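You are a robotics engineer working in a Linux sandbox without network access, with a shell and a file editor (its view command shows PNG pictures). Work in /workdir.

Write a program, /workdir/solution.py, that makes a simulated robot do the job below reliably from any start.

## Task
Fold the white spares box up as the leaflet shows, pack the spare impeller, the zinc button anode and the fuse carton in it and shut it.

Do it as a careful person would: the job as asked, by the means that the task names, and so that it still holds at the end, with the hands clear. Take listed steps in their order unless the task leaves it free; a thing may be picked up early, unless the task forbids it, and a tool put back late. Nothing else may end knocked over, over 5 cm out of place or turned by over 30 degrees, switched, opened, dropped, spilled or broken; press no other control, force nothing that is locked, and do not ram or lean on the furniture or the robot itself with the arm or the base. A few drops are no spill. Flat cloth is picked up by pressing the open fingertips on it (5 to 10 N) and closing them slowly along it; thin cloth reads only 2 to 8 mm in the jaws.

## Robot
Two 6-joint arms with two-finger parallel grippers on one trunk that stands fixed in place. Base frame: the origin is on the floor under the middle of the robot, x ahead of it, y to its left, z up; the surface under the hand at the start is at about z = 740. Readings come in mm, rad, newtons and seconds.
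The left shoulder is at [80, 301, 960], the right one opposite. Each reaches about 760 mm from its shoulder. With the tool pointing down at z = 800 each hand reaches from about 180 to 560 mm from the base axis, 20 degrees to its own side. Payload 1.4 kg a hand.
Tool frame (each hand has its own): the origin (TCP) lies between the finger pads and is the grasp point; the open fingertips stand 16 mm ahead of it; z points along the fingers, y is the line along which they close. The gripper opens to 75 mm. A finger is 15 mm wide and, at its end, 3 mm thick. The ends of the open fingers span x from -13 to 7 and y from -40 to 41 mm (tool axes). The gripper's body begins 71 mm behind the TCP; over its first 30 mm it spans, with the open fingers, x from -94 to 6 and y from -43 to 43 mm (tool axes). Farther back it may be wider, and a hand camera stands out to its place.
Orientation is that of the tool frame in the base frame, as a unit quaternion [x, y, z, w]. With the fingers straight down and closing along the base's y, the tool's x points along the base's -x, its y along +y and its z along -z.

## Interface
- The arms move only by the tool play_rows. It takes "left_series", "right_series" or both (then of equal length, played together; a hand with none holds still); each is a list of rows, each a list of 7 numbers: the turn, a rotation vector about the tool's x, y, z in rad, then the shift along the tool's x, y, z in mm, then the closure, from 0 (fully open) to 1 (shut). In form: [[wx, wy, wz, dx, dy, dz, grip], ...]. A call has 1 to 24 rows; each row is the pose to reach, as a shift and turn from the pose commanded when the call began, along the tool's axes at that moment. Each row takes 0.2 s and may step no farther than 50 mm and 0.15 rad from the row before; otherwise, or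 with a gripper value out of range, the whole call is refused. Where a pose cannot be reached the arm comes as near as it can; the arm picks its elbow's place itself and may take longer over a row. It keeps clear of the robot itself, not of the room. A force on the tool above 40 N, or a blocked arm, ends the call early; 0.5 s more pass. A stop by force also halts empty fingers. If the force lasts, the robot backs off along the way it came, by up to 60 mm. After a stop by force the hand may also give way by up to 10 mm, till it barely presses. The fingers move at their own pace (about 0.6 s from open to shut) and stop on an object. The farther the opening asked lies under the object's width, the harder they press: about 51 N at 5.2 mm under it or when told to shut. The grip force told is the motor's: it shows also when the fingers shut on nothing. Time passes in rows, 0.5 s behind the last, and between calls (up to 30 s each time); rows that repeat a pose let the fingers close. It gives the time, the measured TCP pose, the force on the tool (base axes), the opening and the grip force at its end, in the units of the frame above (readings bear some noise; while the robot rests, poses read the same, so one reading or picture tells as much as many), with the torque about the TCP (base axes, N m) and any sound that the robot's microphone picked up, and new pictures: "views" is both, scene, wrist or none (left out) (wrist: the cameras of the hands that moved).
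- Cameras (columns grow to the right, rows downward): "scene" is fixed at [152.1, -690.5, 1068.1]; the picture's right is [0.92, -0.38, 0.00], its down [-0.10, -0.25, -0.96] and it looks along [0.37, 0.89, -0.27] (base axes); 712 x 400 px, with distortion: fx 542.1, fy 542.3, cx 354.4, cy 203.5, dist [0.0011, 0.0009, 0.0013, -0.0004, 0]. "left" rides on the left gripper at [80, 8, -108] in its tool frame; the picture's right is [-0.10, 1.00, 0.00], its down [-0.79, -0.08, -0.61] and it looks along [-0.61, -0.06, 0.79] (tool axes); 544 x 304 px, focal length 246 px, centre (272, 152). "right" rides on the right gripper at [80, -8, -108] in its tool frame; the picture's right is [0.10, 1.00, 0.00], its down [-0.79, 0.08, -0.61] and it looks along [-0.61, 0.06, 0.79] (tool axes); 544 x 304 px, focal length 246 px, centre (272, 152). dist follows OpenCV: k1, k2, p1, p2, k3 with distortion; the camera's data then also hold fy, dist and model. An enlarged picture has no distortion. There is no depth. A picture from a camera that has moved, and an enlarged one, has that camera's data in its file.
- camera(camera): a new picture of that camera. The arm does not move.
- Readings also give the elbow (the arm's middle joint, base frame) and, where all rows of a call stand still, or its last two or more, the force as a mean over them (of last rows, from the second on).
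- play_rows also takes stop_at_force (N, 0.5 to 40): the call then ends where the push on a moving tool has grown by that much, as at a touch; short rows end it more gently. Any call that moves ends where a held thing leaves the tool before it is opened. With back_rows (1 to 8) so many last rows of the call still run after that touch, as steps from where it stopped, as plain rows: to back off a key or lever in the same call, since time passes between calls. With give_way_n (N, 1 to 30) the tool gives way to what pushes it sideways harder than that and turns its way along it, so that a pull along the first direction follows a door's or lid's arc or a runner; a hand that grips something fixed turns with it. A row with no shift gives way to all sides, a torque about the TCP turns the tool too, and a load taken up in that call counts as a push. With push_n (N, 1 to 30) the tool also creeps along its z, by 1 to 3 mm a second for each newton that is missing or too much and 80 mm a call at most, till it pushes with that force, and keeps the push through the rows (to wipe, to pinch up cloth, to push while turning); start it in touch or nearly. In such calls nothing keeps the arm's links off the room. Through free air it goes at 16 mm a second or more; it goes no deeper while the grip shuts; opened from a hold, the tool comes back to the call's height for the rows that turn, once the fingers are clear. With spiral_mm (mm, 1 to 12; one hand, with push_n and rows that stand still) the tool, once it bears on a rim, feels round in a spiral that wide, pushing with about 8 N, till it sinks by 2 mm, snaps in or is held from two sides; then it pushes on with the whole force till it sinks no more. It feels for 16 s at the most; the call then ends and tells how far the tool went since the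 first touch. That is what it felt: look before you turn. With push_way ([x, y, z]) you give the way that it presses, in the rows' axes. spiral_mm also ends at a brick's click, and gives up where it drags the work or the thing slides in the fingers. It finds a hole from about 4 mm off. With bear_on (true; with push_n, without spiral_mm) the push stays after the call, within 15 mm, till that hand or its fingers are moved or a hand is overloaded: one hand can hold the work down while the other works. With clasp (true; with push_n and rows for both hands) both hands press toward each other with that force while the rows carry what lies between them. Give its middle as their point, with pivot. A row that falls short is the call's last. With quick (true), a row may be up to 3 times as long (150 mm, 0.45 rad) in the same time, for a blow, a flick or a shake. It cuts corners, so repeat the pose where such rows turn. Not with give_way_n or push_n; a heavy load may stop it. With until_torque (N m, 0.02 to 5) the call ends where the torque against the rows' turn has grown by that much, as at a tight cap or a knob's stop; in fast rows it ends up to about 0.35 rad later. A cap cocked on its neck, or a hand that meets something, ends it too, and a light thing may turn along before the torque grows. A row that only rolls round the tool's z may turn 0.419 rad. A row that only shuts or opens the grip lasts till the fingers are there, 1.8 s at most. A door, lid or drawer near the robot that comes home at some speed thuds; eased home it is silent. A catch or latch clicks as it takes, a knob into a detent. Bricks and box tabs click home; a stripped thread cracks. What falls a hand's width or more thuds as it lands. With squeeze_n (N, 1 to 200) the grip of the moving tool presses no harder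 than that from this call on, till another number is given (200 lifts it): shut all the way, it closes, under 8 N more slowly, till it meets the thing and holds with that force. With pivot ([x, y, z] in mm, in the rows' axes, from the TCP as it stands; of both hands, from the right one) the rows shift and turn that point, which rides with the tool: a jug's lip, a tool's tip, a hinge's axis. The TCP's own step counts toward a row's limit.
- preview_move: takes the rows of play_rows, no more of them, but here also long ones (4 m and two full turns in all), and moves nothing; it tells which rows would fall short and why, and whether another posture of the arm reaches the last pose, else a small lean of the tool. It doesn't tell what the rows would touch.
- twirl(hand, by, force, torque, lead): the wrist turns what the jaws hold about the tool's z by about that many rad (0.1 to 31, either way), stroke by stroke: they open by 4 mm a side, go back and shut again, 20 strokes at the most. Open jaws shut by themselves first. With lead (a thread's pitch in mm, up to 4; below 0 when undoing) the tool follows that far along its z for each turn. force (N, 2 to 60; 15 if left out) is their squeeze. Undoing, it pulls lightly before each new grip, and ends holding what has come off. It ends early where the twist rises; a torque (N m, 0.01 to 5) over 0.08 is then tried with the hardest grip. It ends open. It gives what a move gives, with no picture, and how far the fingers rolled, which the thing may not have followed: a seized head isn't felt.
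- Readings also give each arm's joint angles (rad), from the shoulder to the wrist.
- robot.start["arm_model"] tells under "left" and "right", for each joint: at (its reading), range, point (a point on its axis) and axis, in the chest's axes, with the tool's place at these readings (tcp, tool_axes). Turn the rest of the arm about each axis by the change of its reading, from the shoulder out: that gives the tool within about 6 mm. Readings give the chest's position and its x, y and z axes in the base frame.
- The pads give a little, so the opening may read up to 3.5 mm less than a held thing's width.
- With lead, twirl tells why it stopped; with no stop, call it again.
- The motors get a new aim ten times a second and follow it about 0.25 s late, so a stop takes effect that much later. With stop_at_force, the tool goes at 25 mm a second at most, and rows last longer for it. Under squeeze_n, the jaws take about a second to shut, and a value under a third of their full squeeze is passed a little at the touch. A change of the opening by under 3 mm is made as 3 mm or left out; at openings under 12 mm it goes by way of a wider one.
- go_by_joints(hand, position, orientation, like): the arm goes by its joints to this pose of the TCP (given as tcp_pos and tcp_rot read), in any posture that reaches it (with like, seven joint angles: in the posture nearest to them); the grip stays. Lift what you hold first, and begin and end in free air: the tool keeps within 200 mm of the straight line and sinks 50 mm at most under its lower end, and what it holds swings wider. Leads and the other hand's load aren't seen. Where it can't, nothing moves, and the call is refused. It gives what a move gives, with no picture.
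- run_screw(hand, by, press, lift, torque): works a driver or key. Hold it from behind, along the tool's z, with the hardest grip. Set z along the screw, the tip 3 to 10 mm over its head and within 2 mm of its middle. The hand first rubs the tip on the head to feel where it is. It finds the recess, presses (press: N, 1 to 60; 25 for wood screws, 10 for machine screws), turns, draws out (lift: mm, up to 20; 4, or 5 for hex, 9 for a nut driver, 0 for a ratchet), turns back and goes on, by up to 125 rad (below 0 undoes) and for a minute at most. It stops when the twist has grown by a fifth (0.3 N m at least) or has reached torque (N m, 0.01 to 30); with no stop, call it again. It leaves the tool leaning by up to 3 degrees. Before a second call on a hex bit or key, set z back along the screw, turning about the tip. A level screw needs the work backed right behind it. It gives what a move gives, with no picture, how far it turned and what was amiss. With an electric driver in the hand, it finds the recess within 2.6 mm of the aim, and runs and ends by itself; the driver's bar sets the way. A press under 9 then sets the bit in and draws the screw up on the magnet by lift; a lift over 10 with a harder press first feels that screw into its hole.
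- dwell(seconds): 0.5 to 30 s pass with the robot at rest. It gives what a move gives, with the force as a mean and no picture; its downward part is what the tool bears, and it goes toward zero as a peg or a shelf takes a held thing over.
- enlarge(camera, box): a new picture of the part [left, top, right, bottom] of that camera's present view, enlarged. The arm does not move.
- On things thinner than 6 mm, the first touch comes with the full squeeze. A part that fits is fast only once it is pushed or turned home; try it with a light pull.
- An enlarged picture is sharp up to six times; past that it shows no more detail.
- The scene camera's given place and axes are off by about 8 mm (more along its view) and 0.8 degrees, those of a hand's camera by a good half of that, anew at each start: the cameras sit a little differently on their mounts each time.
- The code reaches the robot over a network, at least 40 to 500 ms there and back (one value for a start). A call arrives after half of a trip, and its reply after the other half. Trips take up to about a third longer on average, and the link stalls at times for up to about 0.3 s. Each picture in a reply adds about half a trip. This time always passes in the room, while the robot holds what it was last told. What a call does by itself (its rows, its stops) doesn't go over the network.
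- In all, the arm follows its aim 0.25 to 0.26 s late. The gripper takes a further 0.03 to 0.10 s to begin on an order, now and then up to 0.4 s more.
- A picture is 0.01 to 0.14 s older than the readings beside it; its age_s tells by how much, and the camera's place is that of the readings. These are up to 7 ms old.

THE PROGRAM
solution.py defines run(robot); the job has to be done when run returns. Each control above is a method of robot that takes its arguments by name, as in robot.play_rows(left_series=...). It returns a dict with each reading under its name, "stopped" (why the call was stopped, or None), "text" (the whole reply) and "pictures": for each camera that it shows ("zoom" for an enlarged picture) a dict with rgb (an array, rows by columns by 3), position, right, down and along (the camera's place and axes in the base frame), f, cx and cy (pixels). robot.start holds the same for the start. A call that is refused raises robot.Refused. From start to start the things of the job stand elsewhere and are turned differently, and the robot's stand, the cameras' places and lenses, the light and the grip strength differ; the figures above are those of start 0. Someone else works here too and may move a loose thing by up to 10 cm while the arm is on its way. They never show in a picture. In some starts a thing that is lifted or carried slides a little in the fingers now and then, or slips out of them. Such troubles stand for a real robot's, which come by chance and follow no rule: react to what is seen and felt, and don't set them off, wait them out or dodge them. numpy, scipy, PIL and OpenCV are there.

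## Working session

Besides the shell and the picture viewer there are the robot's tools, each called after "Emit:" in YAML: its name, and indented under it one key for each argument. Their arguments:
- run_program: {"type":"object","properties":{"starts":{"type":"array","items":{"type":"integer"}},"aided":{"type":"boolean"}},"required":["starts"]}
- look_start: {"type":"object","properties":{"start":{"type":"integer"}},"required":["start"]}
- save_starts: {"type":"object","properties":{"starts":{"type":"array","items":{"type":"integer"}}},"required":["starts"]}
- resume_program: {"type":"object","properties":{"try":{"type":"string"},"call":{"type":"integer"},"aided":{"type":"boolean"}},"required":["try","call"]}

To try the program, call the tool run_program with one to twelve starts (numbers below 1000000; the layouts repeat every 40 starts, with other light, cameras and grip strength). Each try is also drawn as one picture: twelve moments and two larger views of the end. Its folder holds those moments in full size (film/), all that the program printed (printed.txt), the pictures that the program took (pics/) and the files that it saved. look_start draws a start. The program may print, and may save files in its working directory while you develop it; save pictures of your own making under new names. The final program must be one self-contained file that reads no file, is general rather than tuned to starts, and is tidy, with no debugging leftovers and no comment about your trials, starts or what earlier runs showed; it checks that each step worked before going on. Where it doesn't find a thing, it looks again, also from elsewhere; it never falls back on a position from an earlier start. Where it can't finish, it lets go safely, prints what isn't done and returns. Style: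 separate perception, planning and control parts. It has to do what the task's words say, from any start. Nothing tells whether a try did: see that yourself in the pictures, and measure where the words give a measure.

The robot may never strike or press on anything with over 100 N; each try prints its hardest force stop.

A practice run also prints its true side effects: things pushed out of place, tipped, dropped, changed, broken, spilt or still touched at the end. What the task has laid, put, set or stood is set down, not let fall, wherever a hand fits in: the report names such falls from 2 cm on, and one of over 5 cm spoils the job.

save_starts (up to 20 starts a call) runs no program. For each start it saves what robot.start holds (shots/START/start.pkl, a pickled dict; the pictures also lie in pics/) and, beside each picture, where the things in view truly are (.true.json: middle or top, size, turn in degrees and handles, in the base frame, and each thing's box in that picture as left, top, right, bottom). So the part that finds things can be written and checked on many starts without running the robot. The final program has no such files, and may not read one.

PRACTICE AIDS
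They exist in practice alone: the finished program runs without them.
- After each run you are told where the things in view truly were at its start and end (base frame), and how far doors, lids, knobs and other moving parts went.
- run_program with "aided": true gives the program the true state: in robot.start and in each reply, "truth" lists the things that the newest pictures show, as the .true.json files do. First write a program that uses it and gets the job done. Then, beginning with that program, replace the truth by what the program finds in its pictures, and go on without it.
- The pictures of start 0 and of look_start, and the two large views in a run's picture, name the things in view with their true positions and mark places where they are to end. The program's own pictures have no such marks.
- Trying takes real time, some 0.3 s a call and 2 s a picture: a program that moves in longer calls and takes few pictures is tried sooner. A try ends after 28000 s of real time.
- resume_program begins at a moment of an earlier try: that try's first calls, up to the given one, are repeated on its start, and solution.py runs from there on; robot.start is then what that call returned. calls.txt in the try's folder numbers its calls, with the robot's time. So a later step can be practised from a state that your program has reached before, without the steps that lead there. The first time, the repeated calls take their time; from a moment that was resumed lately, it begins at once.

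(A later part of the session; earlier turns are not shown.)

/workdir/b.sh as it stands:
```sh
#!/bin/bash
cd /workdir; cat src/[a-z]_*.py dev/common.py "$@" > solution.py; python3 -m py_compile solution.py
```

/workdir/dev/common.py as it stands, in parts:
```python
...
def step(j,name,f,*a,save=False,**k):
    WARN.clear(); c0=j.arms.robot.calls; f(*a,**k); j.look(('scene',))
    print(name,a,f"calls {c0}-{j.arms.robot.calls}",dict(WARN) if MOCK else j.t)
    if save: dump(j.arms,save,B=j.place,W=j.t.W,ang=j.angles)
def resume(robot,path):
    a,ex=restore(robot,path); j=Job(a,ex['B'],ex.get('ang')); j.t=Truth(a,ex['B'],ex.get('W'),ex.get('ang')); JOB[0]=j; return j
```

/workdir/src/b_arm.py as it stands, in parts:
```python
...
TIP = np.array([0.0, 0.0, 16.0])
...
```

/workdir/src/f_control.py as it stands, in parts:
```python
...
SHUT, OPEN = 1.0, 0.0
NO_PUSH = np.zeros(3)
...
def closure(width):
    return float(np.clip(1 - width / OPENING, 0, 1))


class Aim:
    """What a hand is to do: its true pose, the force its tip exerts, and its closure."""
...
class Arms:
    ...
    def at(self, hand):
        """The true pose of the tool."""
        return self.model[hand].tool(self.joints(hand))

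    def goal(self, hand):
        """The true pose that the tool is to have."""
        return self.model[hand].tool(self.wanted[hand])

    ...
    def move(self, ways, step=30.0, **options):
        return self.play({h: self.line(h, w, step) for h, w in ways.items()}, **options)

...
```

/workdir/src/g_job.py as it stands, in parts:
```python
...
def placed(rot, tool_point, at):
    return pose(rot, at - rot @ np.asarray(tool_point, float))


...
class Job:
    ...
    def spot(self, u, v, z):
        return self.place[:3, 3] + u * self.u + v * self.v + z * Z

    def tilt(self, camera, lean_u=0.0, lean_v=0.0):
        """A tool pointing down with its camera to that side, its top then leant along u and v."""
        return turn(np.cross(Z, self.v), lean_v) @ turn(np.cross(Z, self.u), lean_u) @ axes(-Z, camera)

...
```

```bash
cd /workdir; cat > dev/e10.py <<'E'
def run(robot):
    j=resume(robot,'/workdir/runs/030_start35/over.pkl'); F,L=j.front_hand,j.lid_hand; a=j.arms
    a.move({L:[Aim(a.goal(L),-20*Z)]})
    j.touching=('inner','front','top')
    def over():
        S=lambda vi,z,vo=78,push=NO_PUSH:Aim(placed(j.tilt(-j.u),TIP,j.spot(0,(vi+vo)/2,z)),push,closure(vo-vi))
        a.move({F:[S(38,22),S(38,13)]},5,squeeze_n=200); j.note('low',F)
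        a.move({F:[S(50,13)]*3},5); j.note('50',F)
        T=S(64,12).T
        a.move({F:[Aim(T,grip=SHUT)]*6}); j.note('squeeze',F); print(a.reply['left_gripper_force'])
        for f in(5,10,15):
            a.move({F:[Aim(T,f*Z)]*3}); j.note(f,F)
        a.move({F:[Aim(a.at(F),grip=closure(30))]*4}); j.note('open',F)
    step(j,'over',over,save='over')
E
./b.sh dev/e10.py && python3 dev/mock.py 35
```

```text
0.1
over () calls 207-214 {'front ear-': (6, 'l', 213)}
DUMP over 214
```

Emit:
resume_program:
  try: "030_start35"
  call: 205
  aided: true

```text
start 35: the program ran to its end; ended at 559 s after 17 calls; force stops 0; side effects: spares box is still touched; spares box inner is still touched; picture: runs/031_start35/film.png
truly, at the start (base frame, mm): white spares box middle [354.0, 55.0, 741.0], turned -178.0 degrees; spare impeller middle [314.0, 360.0, 751.0], turned 137.0 degrees; white spares box inside top [354.0, 53.0, 743.0], turned -178.0 degrees; zinc button anode middle [408.0, 293.0, 750.0], turned 128.0 degrees; fuse carton middle [422.0, -425.0, 750.0], turned 141.0 degrees; white spares box right back ear middle [234.0, -52.0, 741.0], turned to 0.0 degrees (shut 90.0, open 0.0); white spares box right lid wing middle [248.0, -153.0, 741.0], turned to 0.0 degrees (shut 90.0, open 0.0); white spares box back wall middle [357.0, -48.0, 741.0], turned to -0.0 degrees (shut 90.0, open 0.0); white spares box lid middle [361.0, -146.0, 741.0], turned to 0.0 degrees (shut 90.0, open 0.0); white spares box right side middle [231.0, 51.0, 741.0], turned to -0.0 degrees (shut 90.0, open 0.0); white spares box inner wall middle [348.0, 217.0, 741.0], turned to -0.0 degrees (shut 90.0, open 0.0); white spares box wall top middle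 [349.0, 188.0, 741.0], turned to -0.0 degrees (shut 90.0, open 0.0); white spares box front wall middle [350.0, 158.0, 741.0], turned to -0.0 degrees (shut 90.0, open 0.0); white spares box right front ear middle [227.0, 153.0, 741.0], turned to -0.0 degrees (shut 90.0, open 0.0); white spares box lid flap middle [364.0, -240.0, 741.0], turned to 0.0 degrees (shut 90.0, open 0.0); white spares box left back ear middle [480.0, -43.0, 741.0], turned to 0.0 degrees (shut 90.0, open 0.0)
truly, at the end (base frame, mm): white spares box middle [357.0, 56.0, 741.0], turned 180.0 degrees; spare impeller middle [314.0, 360.0, 751.0], turned 137.0 degrees; white spares box inside top [357.0, 55.0, 743.0], turned 180.0 degrees; zinc button anode middle [443.0, 371.0, 750.0], turned 125.0 degrees; fuse carton middle [422.0, -425.0, 750.0], turned 141.0 degrees; white spares box wall top middle [357.0, 133.0, 796.0], turned to 65.0 degrees (shut 90.0, open 0.0); white spares box inner wall middle [357.0, 113.0, 778.0], turned to 78.4 degrees (shut 90.0, open 0.0); white spares box front wall middle [357.0, 135.0, 768.0], turned to 86.2 degrees (shut 90.0, open 0.0); white spares box back wall middle [356.0, -47.0, 742.0], turned to 0.2 degrees (shut 90.0, open 0.0); white spares box right back ear middle [289.0, -18.0, 768.0], turned to 86.8 degrees (shut 90.0, open 0.0); white spares box left front ear middle [425.0, 129.0, 768.0], turned to 89.3 degrees (shut 90.0, open 0.0); white spares box left back ear middle [424.0, -19.0, 768.0], turned to 86.7 degrees (shut 90.0, open 0.0); white spares box right front ear middle [290.0, 130.0, 768.0], turned to 89.3 degrees (shut 90.0, open 0.0); white spares box left side middle [454.0, 56.0, 768.0], turned to 89.2 degrees (shut 90.0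, open 0.0); white spares box right side middle [260.0, 57.0, 768.0], turned to 89.2 degrees (shut 90.0, open 0.0); white spares box lid middle [356.0, -145.0, 742.0], turned to -0.2 degrees (shut 90.0, open 0.0)
truly, parts that move: white spares box right back ear turns from 90 (shut) to 0 (open) degrees: 0 at the start, -13.3 to 145.8 on the way, 86.8 at the end; white spares box right lid wing turns from 90 (shut) to 0 (open) degrees: 0 at the start, 0 to 0 on the way, 0 at the end; white spares box back wall turns from 90 (shut) to 0 (open) degrees: -0 at the start, -0.6 to 1.9 on the way, 0.2 at the end; white spares box lid turns from 90 (shut) to 0 (open) degrees: 0 at the start, -0.2 to 0.3 on the way, -0.2 at the end; white spares box right side turns from 90 (shut) to 0 (open) degrees: -0 at the start, -0 to 90 on the way, 89.2 at the end; white spares box inner wall turns from 90 (shut) to 0 (open) degrees: -0 at the start, -0 to 112 on the way, 78.4 at the end; white spares box wall top turns from 90 (shut) to 0 (open) degrees: -0 at the start, -0 to 98.3 on the way, 65 at the end; white spares box front wall turns from 90 (shut) to 0 (open) degrees: -0 at the start, -0.1 to 90.5 on the way, 86.2 at the end
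  low l [ 1.2 58.9 16.3] e[1.4 0.8 3.3] F[-0.2 -0.5 -4.4] w39.7 [357 42 179.1 t0] inner=52 top=91
  50 l [ 1.8 65.5 15.5] e[1.9 1.4 2.5] F[ 0.2 -0.6 -1.7] w27.0 [357 42 179.1 t0] inner=60 top=96
  squeeze l [ 1.7 73.1 17.4] e[1.9 2.  5.4] F[ 0.2 -0.1 -3.1] w8.6 [357 42 179.0 t0] inner=111 top=69
39.1
  5 l [ 0.9 72.7 17.4] e[1.1 1.6 5.5] F[ 0.3 -0.1  2.1] w8.6 [357 42 179.0 t0] inner=111 top=69
  10 l [ 0.8 72.8 19.3] e[1.  1.7 7.3] F[ 0.3 -0.2  5.9] w8.6 [357 42 179.0 t0] inner=111 top=69
  15 l [ 1.3 72.4 23.5] e[ 1.5  1.3 11.5] F[ 0.4 -0.8  8.4] w8.6 [357 41 179.0 t2] b=2 inner=112 top=68
  open l [ 5.6 67.  31.8] e[ 4.4 -5.5  8.3] F[ 0.2  0.9 -2.1] w29.7 [357 42 179.0 t0] f=86 inner=78 top=65
over () calls 207-222 [357 42 179.0 t0] backE+=87 backE-=87 front=86 frontE+=89 frontE-=89 inner=78 side+=89 side-=89 top=65
DUMP over 222
```

```bash
cd /workdir && ls && wc -l src/*.py dev/*.py
```

```text
__pycache__
b.sh
dev
geo.py
mont.py
pics
runs
shots
solution.py
src
start0
tab.py
  108 src/a_geometry.py
  132 src/b_arm.py
   89 src/c_box.py
  176 src/d_see.py
   72 src/e_plan.py
  149 src/f_control.py
  204 src/g_job.py
   43 dev/cal.py
  151 dev/common.py
   44 dev/e1.py
   14 dev/e10.py
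   22 dev/e2.py
   30 dev/e3.py
   35 dev/e4.py
   22 dev/e5.py
   25 dev/e6.py
   20 dev/e7.py
   18 dev/e8.py
   30 dev/e9.py
   63 dev/fit0.py
   23 dev/kin0.py
   15 dev/kin1.py
   11 dev/lib.py
   57 dev/lib0.py
   38 dev/mock.py
   15 dev/prof.py
   29 dev/rect.py
   15 dev/stiff.py
    6 dev/t.py
    9 dev/t2.py
   13 dev/top.py
 1678 total
```

```bash
cd /workdir && cat src/a_geometry.py src/b_arm.py src/c_box.py
```

```text
"""Fold the white spares box, pack the three spares in it and shut it."""
import cv2
import numpy as np
from scipy.optimize import least_squares
from scipy.spatial.distance import cdist
from scipy.spatial.transform import Rotation

# =============================================================================
# Geometry (mm and degrees; a pose is a 4 x 4 matrix)
# =============================================================================

HANDS = ("left", "right")
SIDE = {"left": 1, "right": -1}
TABLE = 740.0
X, Y, Z = np.eye(3)


class Trouble(Exception):
    """A step did not work and cannot be put right."""


def unit(v):
    v = np.asarray(v, float)
    return v / np.linalg.norm(v)


def cosd(a):
    return np.cos(np.radians(a))


def sind(a):
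    return np.sin(np.radians(a))


def wrap(a):
    return (a + 180.0) % 360.0 - 180.0


def spin(rotvec):
    return cv2.Rodrigues(np.asarray(rotvec, float))[0]


def spin_of(rot):
    return Rotation.from_matrix(rot).as_rotvec()


def turn(axis, angle):
    return spin(unit(axis) * np.radians(angle))


def pose(rot=None, at=(0, 0, 0)):
    T = np.eye(4)
    T[:3, :3] = np.eye(3) if rot is None else rot
    T[:3, 3] = at
    return T


def inverse(T):
    return pose(T[:3, :3].T, -T[:3, :3].T @ T[:3, 3])


def carry(T, points):
    return np.asarray(points, float) @ T[:3, :3].T + T[:3, 3]


def shifted(T, by):
    return pose(T[:3, :3], T[:3, 3] + by)


def about(point, rot):
    """The motion that turns by rot about the point."""
    point = np.asarray(point, float)
    return pose(rot, point - rot @ point)


def nudge(x):
    """The small motion given by a shift and a rotation vector."""
    return pose(spin(x[3:6]), x[:3])


def on_table(x, y, yaw):
    return pose(turn(Z, yaw), (x, y, TABLE))


def yaw_of(T):
    return float(np.degrees(np.arctan2(T[1, 0], T[0, 0])))


def blend(A, B, s):
    rot = A[:3, :3] @ spin(s * spin_of(A[:3, :3].T @ B[:3, :3]))
    return pose(rot, A[:3, 3] + s * (B[:3, 3] - A[:3, 3]))


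def gap(A, B):
    """Distance and angle between two poses."""
    angle = np.linalg.norm(spin_of(A[:3, :3].T @ B[:3, :3]))
    return float(np.linalg.norm(A[:3, 3] - B[:3, 3])), float(np.degrees(angle))


def axes(z, x):
    """The rotation with this z axis whose x axis is nearest to x."""
    z = unit(z)
    x = unit(np.asarray(x, float) - z * np.dot(x, z))
    return np.column_stack([x, np.cross(z, x), z])


DOWN = axes(-Z, -X)

# =============================================================================
# Model of an arm
# =============================================================================

# Joints as used here: azimuth, shoulder, elbow, wrist pitch, wrist yaw, roll.
JOINT_LOW = np.array([-2.58, -1.535, 0.035, -1.535, -1.535, -2.059])
JOINT_HIGH = np.array([2.58, 2.059, 3.054, 1.535, 1.535, 2.059])
UPPER_ARM, FOREARM, FOREARM_BEND = 264.0, 252.24, 0.2402
WRIST, HAND_LENGTH, HAND_OFFSET = 74.0, 166.3, 44.0
OPENING = 75.0
TIP = np.array([0.0, 0.0, 16.0])
STIFFNESS = np.array([80.0, 80.0, 80.0, 10.0, 10.0, 10.0]) * 1000.0  # N mm / rad


def arm_base(hand):
    return np.array([60.0, 300.0 * SIDE[hand], 960.0])


def joints_read(hand, reply):
    q, s = reply[hand + "_joint angles"], SIDE[hand]
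    return np.array([-s * q[0], q[1], q[3], q[4], s * (q[5] - np.pi / 2), -s * q[6]])


def arm_chain(hand, q):
    """Shoulder, elbow, wrist pitch and wrist yaw points, and the tool's pose."""
    out = np.array([np.cos(q[0]), np.sin(q[0]), 0.0])
    left = np.array([-out[1], out[0], 0.0])
    fore, pitch = q[1] + q[2] - FOREARM_BEND, q[1] + q[2] + q[3] - np.pi / 2
    shoulder = arm_base(hand) + 20.0 * out
    elbow = shoulder + UPPER_ARM * (np.sin(q[1]) * out + np.cos(q[1]) * Z)
    wrist = elbow + FOREARM * (np.sin(fore) * out + np.cos(fore) * Z)
    ahead = np.cos(pitch) * out - np.sin(pitch) * Z
    under = -np.sin(pitch) * out - np.cos(pitch) * Z
    z = np.cos(q[4]) * ahead + np.sin(q[4]) * left
    beside = np.sin(q[4]) * ahead - np.cos(q[4]) * left
    x = np.cos(q[5]) * under - np.sin(q[5]) * beside
    y = -np.sin(q[5]) * under - np.cos(q[5]) * beside
    knuckle = wrist + WRIST * ahead
    tool = pose(np.column_stack([x, y, z]), knuckle + HAND_LENGTH * z + HAND_OFFSET * x)
    return np.array([shoulder, elbow, wrist, knuckle]), tool


def forward(hand, q):
    return arm_chain(hand, q)[1]


def tip_jacobian(hand, q):
    """How far the fingertip moves for each joint's turn (mm / rad)."""
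    tip = carry(forward(hand, q), TIP)
    return np.column_stack([(carry(forward(hand, q + 1e-5 * e), TIP) - tip) / 1e-5 for e in np.eye(6)])


def solve_arm(hand, T):
    """Joint angles for a tool pose, and the room left to the nearest limit (rad)."""
    x, z = T[:3, 0], T[:3, 2]
    w = T[:3, 3] - HAND_LENGTH * z - HAND_OFFSET * x - arm_base(hand)
    azimuth = np.arctan2(w[1], w[0])
    out = np.array([np.cos(azimuth), np.sin(azimuth), 0.0])
    left = np.array([-out[1], out[0], 0.0])
    yaw = np.arcsin(np.clip(z @ left, -1, 1))
    pitch = np.arctan2(-z[2], z @ out)
    r, h = np.hypot(w[0], w[1]) - 20.0 - WRIST * np.cos(pitch), w[2] + WRIST * np.sin(pitch)
    span = np.hypot(r, h)
    bend = np.arccos(np.clip((span**2 - UPPER_ARM**2 - FOREARM**2) / (2 * UPPER_ARM * FOREARM), -1, 1))
    shoulder = np.arctan2(r, h) - np.arctan2(FOREARM * np.sin(bend), UPPER_ARM + FOREARM * np.cos(bend))
    elbow = bend + FOREARM_BEND
    under = -np.sin(pitch) * out - np.cos(pitch) * Z
    beside = np.sin(yaw) * (np.cos(pitch) * out - np.sin(pitch) * Z) - np.cos(yaw) * left
    q = np.array([azimuth, shoulder, elbow, pitch - shoulder - elbow + np.pi / 2, yaw, np.arctan2(-x @ beside, x @ under)])
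    room = min((q - JOINT_LOW).min(), (JOINT_HIGH - q).min(), (UPPER_ARM + FOREARM - span) / 100.0)
    return q, float(room)


class ArmModel:
    """Where the tool and its camera truly are, given what the motors read."""

    # Joint zeros, base shift and turn, camera shift and turn, sag of three joints.
    SPREAD = np.r_[np.radians([0.3, 0.6, 0.6, 3, 3, 3]), [12.0] * 3, np.radians([0.6] * 3),
                   [4.0] * 3, np.radians([0.4] * 3), np.radians([0.6] * 3)]

    def __init__(self, hand, start):
        self.hand = hand
        self.x = np.zeros(len(self.SPREAD))
        self.mount = inverse(forward(hand, joints_read(hand, start))) @ Picture(start["pictures"][hand]).pose

    def offsets(self, q, x):
        fore = np.sin(q[1] + q[2] - FOREARM_BEND)
        hand = np.sin(q[1] + q[2] + q[3]) * np.cos(q[4])
        return x[:6] + np.r_[0, x[18:21] * [np.sin(q[1]) + 0.7 * fore + 0.3 * hand - 1.3, fore + 0.4 * hand - 1, hand], 0, 0]

    def base(self, x):
        foot = arm_base(self.hand)
        return shifted(about(foot, spin(x[9:12])), x[6:9])

    def tool(self, q, x=None):
        x = self.x if x is None else x
        return self.base(x) @ forward(self.hand, q + self.offsets(q, x))

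    def camera_mount(self, x=None):
        x = self.x if x is None else x
        return pose(spin(x[15:18]) @ self.mount[:3, :3], self.mount[:3, 3] + x[12:15])

    def joints_for(self, T):
        """The motor readings at which the tool truly has this pose, and their room."""
        q, room = solve_arm(self.hand, inverse(self.base(self.x)) @ T)
        span_room = room if room < min((q - JOINT_LOW).min(), (JOINT_HIGH - q).min()) else np.inf
        q = q - self.offsets(q, self.x)
        return q, float(min((q - JOINT_LOW).min(), (JOINT_HIGH - q).min(), span_room))

    def calibrate(self, sightings, fingertips=None):
        """Fit the model to (joints, camera pose, information) and to the fingertips' pixels."""
        roots = []
        for _, _, information in sightings:
            noise = np.linalg.inv(information) + np.diag(np.r_[[0.7] * 3, np.radians([0.2] * 3)] ** 2)
            roots.append(np.linalg.cholesky(np.linalg.inv(noise)).T)

        def misfit(u):
            x = u * self.SPREAD
            mount, out = self.camera_mount(x), [u]
            for (q, seen, _), root in zip(sightings, roots):
                D = inverse(seen) @ self.tool(q, x) @ mount
                out.append(root @ np.r_[D[:3, 3], cv2.Rodrigues(D[:3, :3])[0].ravel()])
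            if fingertips is not None:
                lens, pixels = fingertips
                out.append((lens.project(SEEN_TIPS, mount)[0] - pixels).ravel() / 0.4)
            return np.concatenate(out)

        fit = least_squares(misfit, self.x / self.SPREAD, loss="soft_l1", f_scale=2.5, max_nfev=12)
        self.x = fit.x * self.SPREAD
        return float(np.sqrt(np.mean(fit.fun[len(self.x):] ** 2)))


# =============================================================================
# Model of the box
# =============================================================================

# The box frame has its origin on the table under the middle of the floor; y points to the lid.
CARD = 3.0
HALF_X, HALF_Y, WALL = 96.5, 76.5, 53.0
EAR_HINGE, EAR = 73.2, 59.5
WING_HINGE, WING = 92.1, 44.6
LID, FLAP, WALL_TOP, INNER = 143.1, 44.0, 6.7, 51.7


def symmetric(half):
    return half + [(-x, y) for x, y in half[::-1]]


def mirrored(outline, sx, sy=1):
    outline = [(sx * x, sy * y) for x, y in outline]
    return outline if sx * sy > 0 else outline[::-1]


def make_panels():
    """name: (parent, point of the crease, its axis, outline anticlockwise), all in the flat blank."""
    panels = {
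        "floor": (None, None, None, symmetric([(96.5, -76.5), (96.5, 76.5)])),
        "front": ("floor", (0, -76.5), -X, symmetric([(97.8, -129.5), (97.8, -84), (96.5, -76.5)])),
        "top": ("front", (0, -129.5), -X, symmetric([(93.2, -136.2), (93.5, -129.5)])),
        "inner": ("top", (0, -136.2), -X, symmetric([(36, -188), (37.5, -191), (68.5, -191), (70, -188),
                                                    (90.5, -188), (93.2, -136.2)])),
        "back": ("floor", (0, 76.5), X, symmetric([(96.5, 76.5), (96.5, 129.6)])),
        "lid": ("back", (0, 129.6), X, symmetric([(92.3, 129.6), (92.3, 272.7)])),
        "flap": ("lid", (0, 272.7), X, symmetric([(87.2, 272.7), (75.2, 316.7)])),
    }
    side = [(96.5, -73.2), (149.3, -73.2), (149.3, 73.2), (96.5, 73.2)]
    ear = [(100, 73.2), (147.5, 73.2), (147.5, 113.2), (137.5, 133), (100, 133)]
    wing = [(92.1, 136), (99, 137.3), (110, 144), (119, 153), (128, 167), (136.7, 185), (136.7, 248), (92.1, 265.6)]
    for s, sign in ((1, "+"), (-1, "-")):
        panels["side" + sign] = ("floor", (s * HALF_X, 0), -s * Y, mirrored(side, s))
        panels["front ear" + sign] = ("side" + sign, (0, -EAR_HINGE), -X, mirrored(ear, s, -1))
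        panels["back ear" + sign] = ("side" + sign, (0, EAR_HINGE), X, mirrored(ear, s))
        panels["wing" + sign] = ("lid", (s * WING_HINGE, 0), -s * Y, mirrored(wing, s))
    return panels


PANELS = make_panels()


def panel_poses(place, angles):
    """For each panel, the motion that takes it from the flat blank to where it is."""
    poses = {"floor": place}
    for name, (parent, point, axis, _) in PANELS.items():
        if parent:
            poses[name] = poses[parent] @ about((*point, CARD / 2), turn(axis, angles.get(name, 0.0)))
    return poses


def inside(outline, points, margin=0.0):
    """Which of the points lie in the outline, grown by the margin (its convex hull)."""
    hull = cv2.convexHull(np.array(outline, np.float32))[:, 0].astype(float)
    along = np.roll(hull, -1, 0) - hull
    normal = np.column_stack([along[:, 1], -along[:, 0]]) / np.linalg.norm(along, axis=1)[:, None]
    return (points[..., :2] @ normal.T - (hull * normal).sum(1)).max(-1) < margin


def edge_samples(outline, step):
    """Points along an outline, and the outward normals there."""
    points, normals = [], []
    for a, b in zip(np.array(outline, float), np.roll(np.array(outline, float), -1, 0)):
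        length = np.linalg.norm(b - a)
        if length > 10:
            d = (b - a) / length
            for t in np.linspace(3, length - 3, max(2, int((length - 6) / step) + 1)):
                points.append([*(a + t * d), 0])
                normals.append([d[1], -d[0], 0])
    return np.array(points), np.array(normals)


def on_blank(points, margin=0.0):
    return np.any([inside(panel[3], points, margin) for panel in PANELS.values()], 0)


def make_blank_rim():
    points, normals = map(np.vstack, zip(*(edge_samples(panel[3], 4.0) for panel in PANELS.values())))
    free = ~on_blank(points + 4.5 * normals) & ~on_blank(points + 8 * normals)
    return points[free] + CARD * Z, normals[free]


BLANK_RIM = make_blank_rim()
```

```bash
cd /workdir && cat src/f_control.py src/g_job.py
```

```text
# =============================================================================
# Control
# =============================================================================

SHUT, OPEN = 1.0, 0.0
NO_PUSH = np.zeros(3)
DRAG = np.radians([0.2, 0.45, 0.35, 0.3, 0.3, 0.3])  # how far friction leaves each joint behind


def closure(width):
    return float(np.clip(1 - width / OPENING, 0, 1))


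class Aim:
    """What a hand is to do: its true pose, the force its tip exerts, and its closure."""

    def __init__(self, T, push=NO_PUSH, grip=None):
        self.T, self.push, self.grip = T, np.asarray(push, float), grip


class Arms:
    """Moves the hands to true poses, and keeps track of what the motors were told."""

    def __init__(self, robot):
        self.robot, self.reply = robot, robot.start
        self.model = {h: ArmModel(h, robot.start) for h in HANDS}
        self.told = {h: self.joints(h) for h in HANDS}
        self.wanted = {h: self.joints(h) for h in HANDS}
        self.push = {h: NO_PUSH for h in HANDS}
        self.grip = {h: closure(self.width(h)) for h in HANDS}
        self.trim = {h: np.zeros(6) for h in HANDS}
        self.lead = {h: np.zeros(6) for h in HANDS}
        self.scene_fix = np.eye(4)
        self.stopped = None

    def joints(self, hand):
        return joints_read(hand, self.reply)

    def width(self, hand):
        return self.reply[hand + "_grip_width"]

    def at(self, hand):
        """The true pose of the tool."""
        return self.model[hand].tool(self.joints(hand))

    def goal(self, hand):
        """The true pose that the tool is to have."""
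        return self.model[hand].tool(self.wanted[hand])

    def felt(self, hand):
        """The force that the fingertip exerts, from how far the soft joints have given way."""
        give = self.told[hand] - self.trim[hand] - self.joints(hand)
        spring = tip_jacobian(hand, self.joints(hand)).T / STIFFNESS[:, None]
        return np.linalg.lstsq(spring / DRAG[:, None], give / DRAG, rcond=None)[0]

    def orders(self, hand, rows):
        """Motor angles for rows of (joints, push, closure), allowing for the joints' give and friction."""
        lead, before, out = self.lead[hand], self.wanted[hand], []
        for q, push, _ in rows:
            lead, before = np.clip(lead + 4 * (q - before), -DRAG, DRAG), q
            give = tip_jacobian(hand, q).T @ push / STIFFNESS if push.any() else 0.0
            out.append((np.clip(q + self.trim[hand] + lead + give, JOINT_LOW + 0.004, JOINT_HIGH - 0.004), lead))
        return out

    def play(self, series, **options):
        """Play {hand: [(joints, push, closure)]}; False if it ended short."""
        length = max(map(len, series.values()))
        series = {h: rows + rows[-1:] * (length - len(rows)) for h, rows in series.items()}
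        size = -(-length // -(-length // 24))
        for first in range(0, length, size):
            part = {h: rows[first:first + size] for h, rows in series.items()}
            orders, arguments = {h: self.orders(h, rows) for h, rows in part.items()}, {}
            for hand, rows in part.items():
                back = inverse(forward(hand, self.told[hand]))
                steps = [(back @ forward(hand, q), row[2]) for (q, _), row in zip(orders[hand], rows)]
                arguments[hand + "_series"] = [[*map(float, spin_of(D[:3, :3])), *map(float, D[:3, 3]), float(grip)]
                                               for D, grip in steps]
            self.reply = self.robot.play_rows(**arguments, **options)
            self.stopped = self.reply["stopped"]
            short = [h for h in part if f"{h} hand out of reach" in self.reply["text"]]
            for hand, rows in part.items():
                self.told[hand], self.lead[hand] = orders[hand][-1]
                self.wanted[hand], self.push[hand], self.grip[hand] = rows[-1]
            for hand in HANDS if self.stopped else short:
                self.told[hand] = self.wanted[hand] = self.joints(hand)
                self.push[hand], self.lead[hand] = NO_PUSH, np.zeros(6)
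            if self.stopped or short:
                self.stopped = self.stopped or "out of reach"
                return False
        return True

    def line(self, hand, aims, step):
        """Rows along straight lines through the aims (plain poses mean no push)."""
        here, push, grip, rows = self.goal(hand), self.push[hand], self.grip[hand], []
        for aim in aims:
            aim = aim if isinstance(aim, Aim) else Aim(aim)
            grip = grip if aim.grip is None else aim.grip
            distance, angle = gap(here, aim.T)
            change = np.linalg.norm(aim.push - push)
            count = int(max(1, np.ceil(distance / step + change / 3), np.ceil(angle / min(6.0, 2 + step / 2) + change / 3)))
            for s in np.arange(1, count + 1) / count:
                rows.append((self.model[hand].joints_for(blend(here, aim.T, s))[0], push + s * (aim.push - push), grip))
            here, push = aim.T, aim.push
        return rows

    def move(self, ways, step=30.0, **options):
        return self.play({h: self.line(h, w, step) for h, w in ways.items()}, **options)

    def swing(self, routes, grips=None):
        """Go through lists of joint angles, straight in the joints."""
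        series = {}
        for hand, route in routes.items():
            grip = (grips or {}).get(hand, self.grip[hand])
            here, series[hand] = self.wanted[hand], []
            for q in route:
                count = 1
                while True:
                    way = [here + (q - here) * k / count for k in range(count + 1)]
                    poses = [forward(hand, k) for k in way]
                    if all(d < 38 and a < 6.5 for d, a in map(gap, poses, poses[1:])):
                        break
                    count += 1 + count // 5
                series[hand] += [(k, NO_PUSH, grip) for k in way[1:]]
                here = q
        return self.play(series)

    def settle(self, *hands, within=1.0, tries=3):
        """Trim the orders until the tools in free air truly are where they should be."""
        for _ in range(tries):
            off = [h for h in hands if gap(self.at(h), self.goal(h))[0] > within]
            if not off:
                return
            for hand in off:
                self.trim[hand] = np.clip(self.trim[hand] + 0.9 * (self.wanted[hand] - self.joints(hand)), -0.03, 0.03)
            self.play({h: [(self.wanted[h], self.push[h], self.grip[h])] * 2 for h in off})

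    def picture(self, camera, box=None):
        """A new picture, with the camera's true pose."""
        if box is None:
            picture = Picture(self.robot.camera(camera=camera)["pictures"][camera])
        else:
            picture = Picture(self.robot.enlarge(camera=camera, box=[int(b) for b in box])["pictures"]["zoom"])
        if camera == "scene":
            picture.pose = self.scene_fix @ picture.pose
        else:
            picture.joints = self.joints(camera)
            picture.pose = self.at(camera) @ self.model[camera].camera_mount()
        return picture

# =============================================================================
# The job
# =============================================================================

KEEP = 0.6  # the part of its deepest fold that a crease keeps once it has been held
HOLD_TIME = 14.0


def pinch_pose(panel, point, prefer, face, depth=6.0):
    """The tool pose that has this point of a panel between the pads, pointing as nearly as it can along prefer."""
    normal = panel[:3, 2]
    z = unit(prefer - normal * (prefer @ normal))
    return placed(axes(z, face * np.cross(normal, z)), (0, 0, depth), carry(panel, [*point, CARD / 2]))


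def placed(rot, tool_point, at):
    return pose(rot, at - rot @ np.asarray(tool_point, float))


def backed(T, by):
    return shifted(T, -by * T[:3, 2])


def ends(sign):
    return "+" if sign > 0 else "-"


class Job:
    def __init__(self, arms, place, angles=None):
        self.arms, self.angles = arms, dict(angles or {})
        self.touching = ()
        self.set_place(place)

    def set_place(self, place):
        """u points away from the robot across the box, v from the lid to the front wall."""
        self.place, self.far = place, int(np.sign(place[0, 0]))
        self.u, self.v = self.far * place[:3, 0], -place[:3, 1]
        self.front_hand, self.lid_hand = HANDS if self.v[1] > 0 else HANDS[::-1]

    def spot(self, u, v, z):
        return self.place[:3, 3] + u * self.u + v * self.v + z * Z

    def tilt(self, camera, lean_u=0.0, lean_v=0.0):
        """A tool pointing down with its camera to that side, its top then leant along u and v."""
        return turn(np.cross(Z, self.v), lean_v) @ turn(np.cross(Z, self.u), lean_u) @ axes(-Z, camera)

    def panel(self, name, **changes):
        return panel_poses(self.place, {**self.angles, **changes})[name]

    def reach(self, hand, T, grip, height=95.0):
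        """Rise, go over and come down to a pose in free air."""
        arms, here = self.arms, self.arms.goal(hand)
        level = TABLE + height + 16
        if here[2, 3] < level:
            arms.move({hand: [shifted(here, (level - here[2, 3]) * Z)]}, 20)
        over = shifted(T, max(0.0, level - T[2, 3]) * Z)
        arms.swing({hand: [arms.model[hand].joints_for(over)[0]]}, {hand: grip})
        arms.move({hand: [T]}, 20)

    def park(self, hand):
        here = self.arms.goal(hand)
        self.arms.move({hand: [shifted(here, max(0.0, TABLE + 120 - here[2, 3]) * Z)]}, 20)
        self.arms.swing({hand: [PARK[hand]]})

    def hold_floor(self, hand, v=40.0, lean=35.0, force=18.0):
        own = 1 if hand == self.front_hand else -1
        T = placed(self.tilt(own * self.v, 0, lean * own), (6, 0, 16), self.spot(0, own * v, CARD))
        self.reach(hand, shifted(T, 8 * Z), SHUT)
        self.touching = ("floor", "front", "back")
        self.arms.move({hand: [T, Aim(T, -force * Z)]}, 5)

    def let_go_floor(self, hand):
        T = self.arms.goal(hand)
        self.arms.move({hand: [T, shifted(T, 10 * Z)]}, 8)

    def raise_side(self, sign, top=154.0):
        arms, hand = self.arms, self.front_hand
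        side, ear = "side" + ends(sign), "front ear" + ends(sign)
        self.touching = (side, ear)
        out, v, width = sign * self.place[:3, 0], self.v, 40.0
        inward = -20 if sign == self.far else 20
        camera = -self.u
        first = self.tilt(camera, inward, 8)
        pad = (6 * np.sign(-first[2, 0]), width / 2 * np.sign(first[:, 1] @ v), 16)

        def at_edge(r, angle, lean):
            hinge = carry(self.place, (sign * 124, -EAR_HINGE, 0))
            return placed(self.tilt(camera, inward, lean), pad, hinge + r * (cosd(angle) * v + sind(angle) * Z))

        start = at_edge(EAR + 9, 0, 8)
        self.reach(hand, shifted(start, 10 * Z), closure(width))
        arms.move({hand: [shifted(start, 3 * Z), Aim(start, -2 * Z), Aim(at_edge(EAR, 0, 8), -2 * Z - v),
                          Aim(at_edge(EAR - 2, 0, 8), -2 * Z - 4 * v)]}, 5)
        arms.move({hand: [Aim(at_edge(EAR - 3, k, 8 - k / 2), -4 * (cosd(k) * v + sind(k) * Z)
                              + min(0.05 * k, 1) * (cosd(k) * Z - sind(k) * v)) for k in range(4, 33, 4)]}, 4)
        arms.move({hand: [at_edge(EAR, 32, -8), at_edge(EAR + 14, 28, 0), at_edge(EAR + 14, 10, 25)]}, 8)
        arms.move({hand: [shifted(at_edge(r, 0, 30), 1.5 * Z) for r in (EAR + 12, EAR - 5)]
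                   + [at_edge(r, k, 30) for r, k in ((52, 5), (50, 15), (47, 28), (43, 45), (40, 60))]}, 5)

        def held(angle, bend, torque=0.0):
            lean = np.interp(angle, [0, 90], [20, 12])
            prefer = unit(-Z + np.tan(np.radians(lean)) * out - 0.3 * v)
            rot = pinch_pose(self.panel(ear, **{side: angle, ear: max(bend, -13)}), (0, 0), prefer, self.far)[:3, :3]
            T = placed(rot, (0, 0, 6), carry(self.panel(ear, **{side: angle, ear: bend}), (sign * 128, -119, CARD / 2)))
            arm = carry(T, (0, 0, 6)) - carry(self.place, (sign * HALF_X, 0, CARD / 2))
            arm -= v * (arm @ v)
            return Aim(T, torque * np.cross(sign * v, arm) / (arm @ arm))

        T = held(0, 60).T
        arms.move({hand: [Aim(T, grip=closure(12)), Aim(T, grip=SHUT), T, T]}, 8, squeeze_n=20)
        self.note("pinched", hand)
        arms.move({hand: [held(k, 60, min(260, 13 * k)) for k in range(10, 81, 10)]}, 8)
        arms.move({hand: [held(85, k, 130) for k in (45, 30, 15, 0, -5)]}, 8)
        self.note("straight", hand)
        arms.move({hand: [held(k, np.interp(k, [110, 155], [-3, -25]), np.interp(k, [130, 150], [180, 280]))
                          for k in np.linspace(95, top, 7)]}, 8)
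        arms.robot.dwell(seconds=HOLD_TIME)
        self.note("over", hand)
        rest = KEEP * top
        arms.move({hand: [held(k, np.interp(k, [110, 155], [0, -25])) for k in np.linspace(top - 10, rest, 5)]}, 10)
        T = held(rest, 0).T
        arms.move({hand: [Aim(T, grip=closure(22)), T, backed(T, 45)]}, 12)
        self.angles.update({side: rest, ear: 0})

    def press_side(self, sign, top=153.0):
        """Bend a standing side far inward with a fingertip, so that it stays upright when let go."""
        arms, hand, side = self.arms, self.front_hand, "side" + ends(sign)
        self.touching = (side,)
        out = sign * self.place[:3, 0]
        rot = self.tilt(self.v, 0, 25)

        def pressing(angle, torque=0.0, radius=42.0):
            point = self.spot(0, 40, CARD / 2) + HALF_X * out + radius * (cosd(angle) * out + sind(angle) * Z)
            normal = sind(angle) * out - cosd(angle) * Z
            T = placed(rot, (6, 0, 16), point + CARD / 2 * normal + 3 * sind(angle) * out)
            return Aim(T, -torque / radius * unit(normal + 0.2 * Z * (angle > 115)))

        begin = self.angles[side]
        self.reach(hand, shifted(pressing(begin).T, 16 * out), SHUT)
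        arms.move({hand: [pressing(k, np.interp(k, [begin, 130, 136, 148], [0, 190, 220, 380]))
                          for k in np.linspace(begin, top, 9)]}, 8)
        self.note("over", hand)
        arms.robot.dwell(seconds=HOLD_TIME)
        self.note("held", hand)
        arms.move({hand: [pressing(k) for k in np.linspace(top - 8, 85, 5)] + [shifted(pressing(85).T, 10 * out)]}, 10)
        self.angles[side] = KEEP * top

    def fold_ear(self, end, sign, top=146.0):
        arms, hand = self.arms, self.front_hand if end == "front" else self.lid_hand
        side, ear = "side" + ends(sign), f"{end} ear{ends(sign)}"
        self.touching = (ear,)
        along = -1 if end == "front" else 1
        point = (sign * 140, along * (EAR_HINGE + 43))
        self.angles[side] = 89.0

        def held(angle):
            P = self.panel(ear, **{ear: max(angle, 0 if sign == self.far else 25)})
            x = P[:3, 1] * along * (1 if sign == self.far else -1)
            return placed(axes(-sign * P[:3, 0], x), (0, 0, 6), carry(self.panel(ear, **{ear: angle}), [*point, CARD / 2]))

        begin = self.angles.get(ear, 0)
        self.reach(hand, backed(held(begin), 35), closure(34))
        T = held(max(begin, 30))
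        arms.move({hand: [held(begin), Aim(T, grip=closure(12)), T, Aim(T, grip=SHUT), T, T]}, 12, squeeze_n=25)
        self.note("pinched", hand)
        arms.move({hand: [held(k) for k in np.linspace(max(begin, 30), top, 12)[1:]]}, 10)
        arms.robot.dwell(seconds=HOLD_TIME)
        self.note("over", hand)
        rest = KEEP * top
        T = held(rest)
        arms.move({hand: [held(k) for k in np.linspace(top, rest, 6)[1:]] + [Aim(T, grip=closure(20)), T, backed(T, 40)]}, 10)
        self.angles[ear] = rest

    def pad(self, out, radius, angle, lean, width=40.0, finger=1, hinge=(HALF_Y, 0.0)):
        """The pose with one fingertip on an arc about an end wall's crease: the outer (1) or inner (-1) finger."""
        rot = self.tilt(-self.u, 0, lean * out)
        tip = (0, finger * (width / 2 + (finger < 0) * 3) * np.sign(rot[:, 1] @ self.v) * out, 16)
        return placed(rot, tip, self.spot(0, out * (hinge[0] + radius * cosd(angle)), hinge[1] + radius * sind(angle)))

    def pry(self, hand, out, length, force, torque):
        """Lift a flat end of the blank by the friction of a pad on its edge."""
        arms, d = self.arms, out * self.v
        start = self.pad(out, length + 9, 0, 8)
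        self.reach(hand, shifted(start, 10 * Z), closure(40))
        arms.move({hand: [shifted(start, 3 * Z), Aim(start, -2 * Z), Aim(self.pad(out, length, 0, 8), -2 * Z - d),
                          Aim(self.pad(out, length - 2, 0, 8), -2 * Z - force * d)]}, 5)
        self.note("pressed", hand)

        def lifted(k):
            push = min(force, torque / (length * sind(k)))
            return Aim(self.pad(out, length - np.interp(k, [0, 24, 40], [3, 5, 6]), k, np.interp(k, [0, 12, 24, 40], [8, 3, 3, 12])),
                       push * (0.15 * Z - d))

        arms.move({hand: [lifted(k) for k in np.arange(3, 40, 3)]}, 5)
        self.note("lifted", hand)

    def raise_front(self):
        arms, hand = self.arms, self.front_hand
        self.touching = ("front", "top", "inner")
        self.pry(hand, 1, 111.5, 7, 270)
        arms.move({hand: [Aim(self.pad(1, r, k, lean), -2 * self.v)
                          for r, k, lean in ((100, 45, 18), (95, 55, 20), (92, 65, 20), (92, 75, 20), (92, 86, 20))]}, 6)
        self.note("up", hand)
        arms.move({hand: [self.pad(1, 95, k, 20) for k in (75, 60, 45)] + [shifted(self.pad(1, 95, 42, 20), 50 * Z)]}, 10)
```

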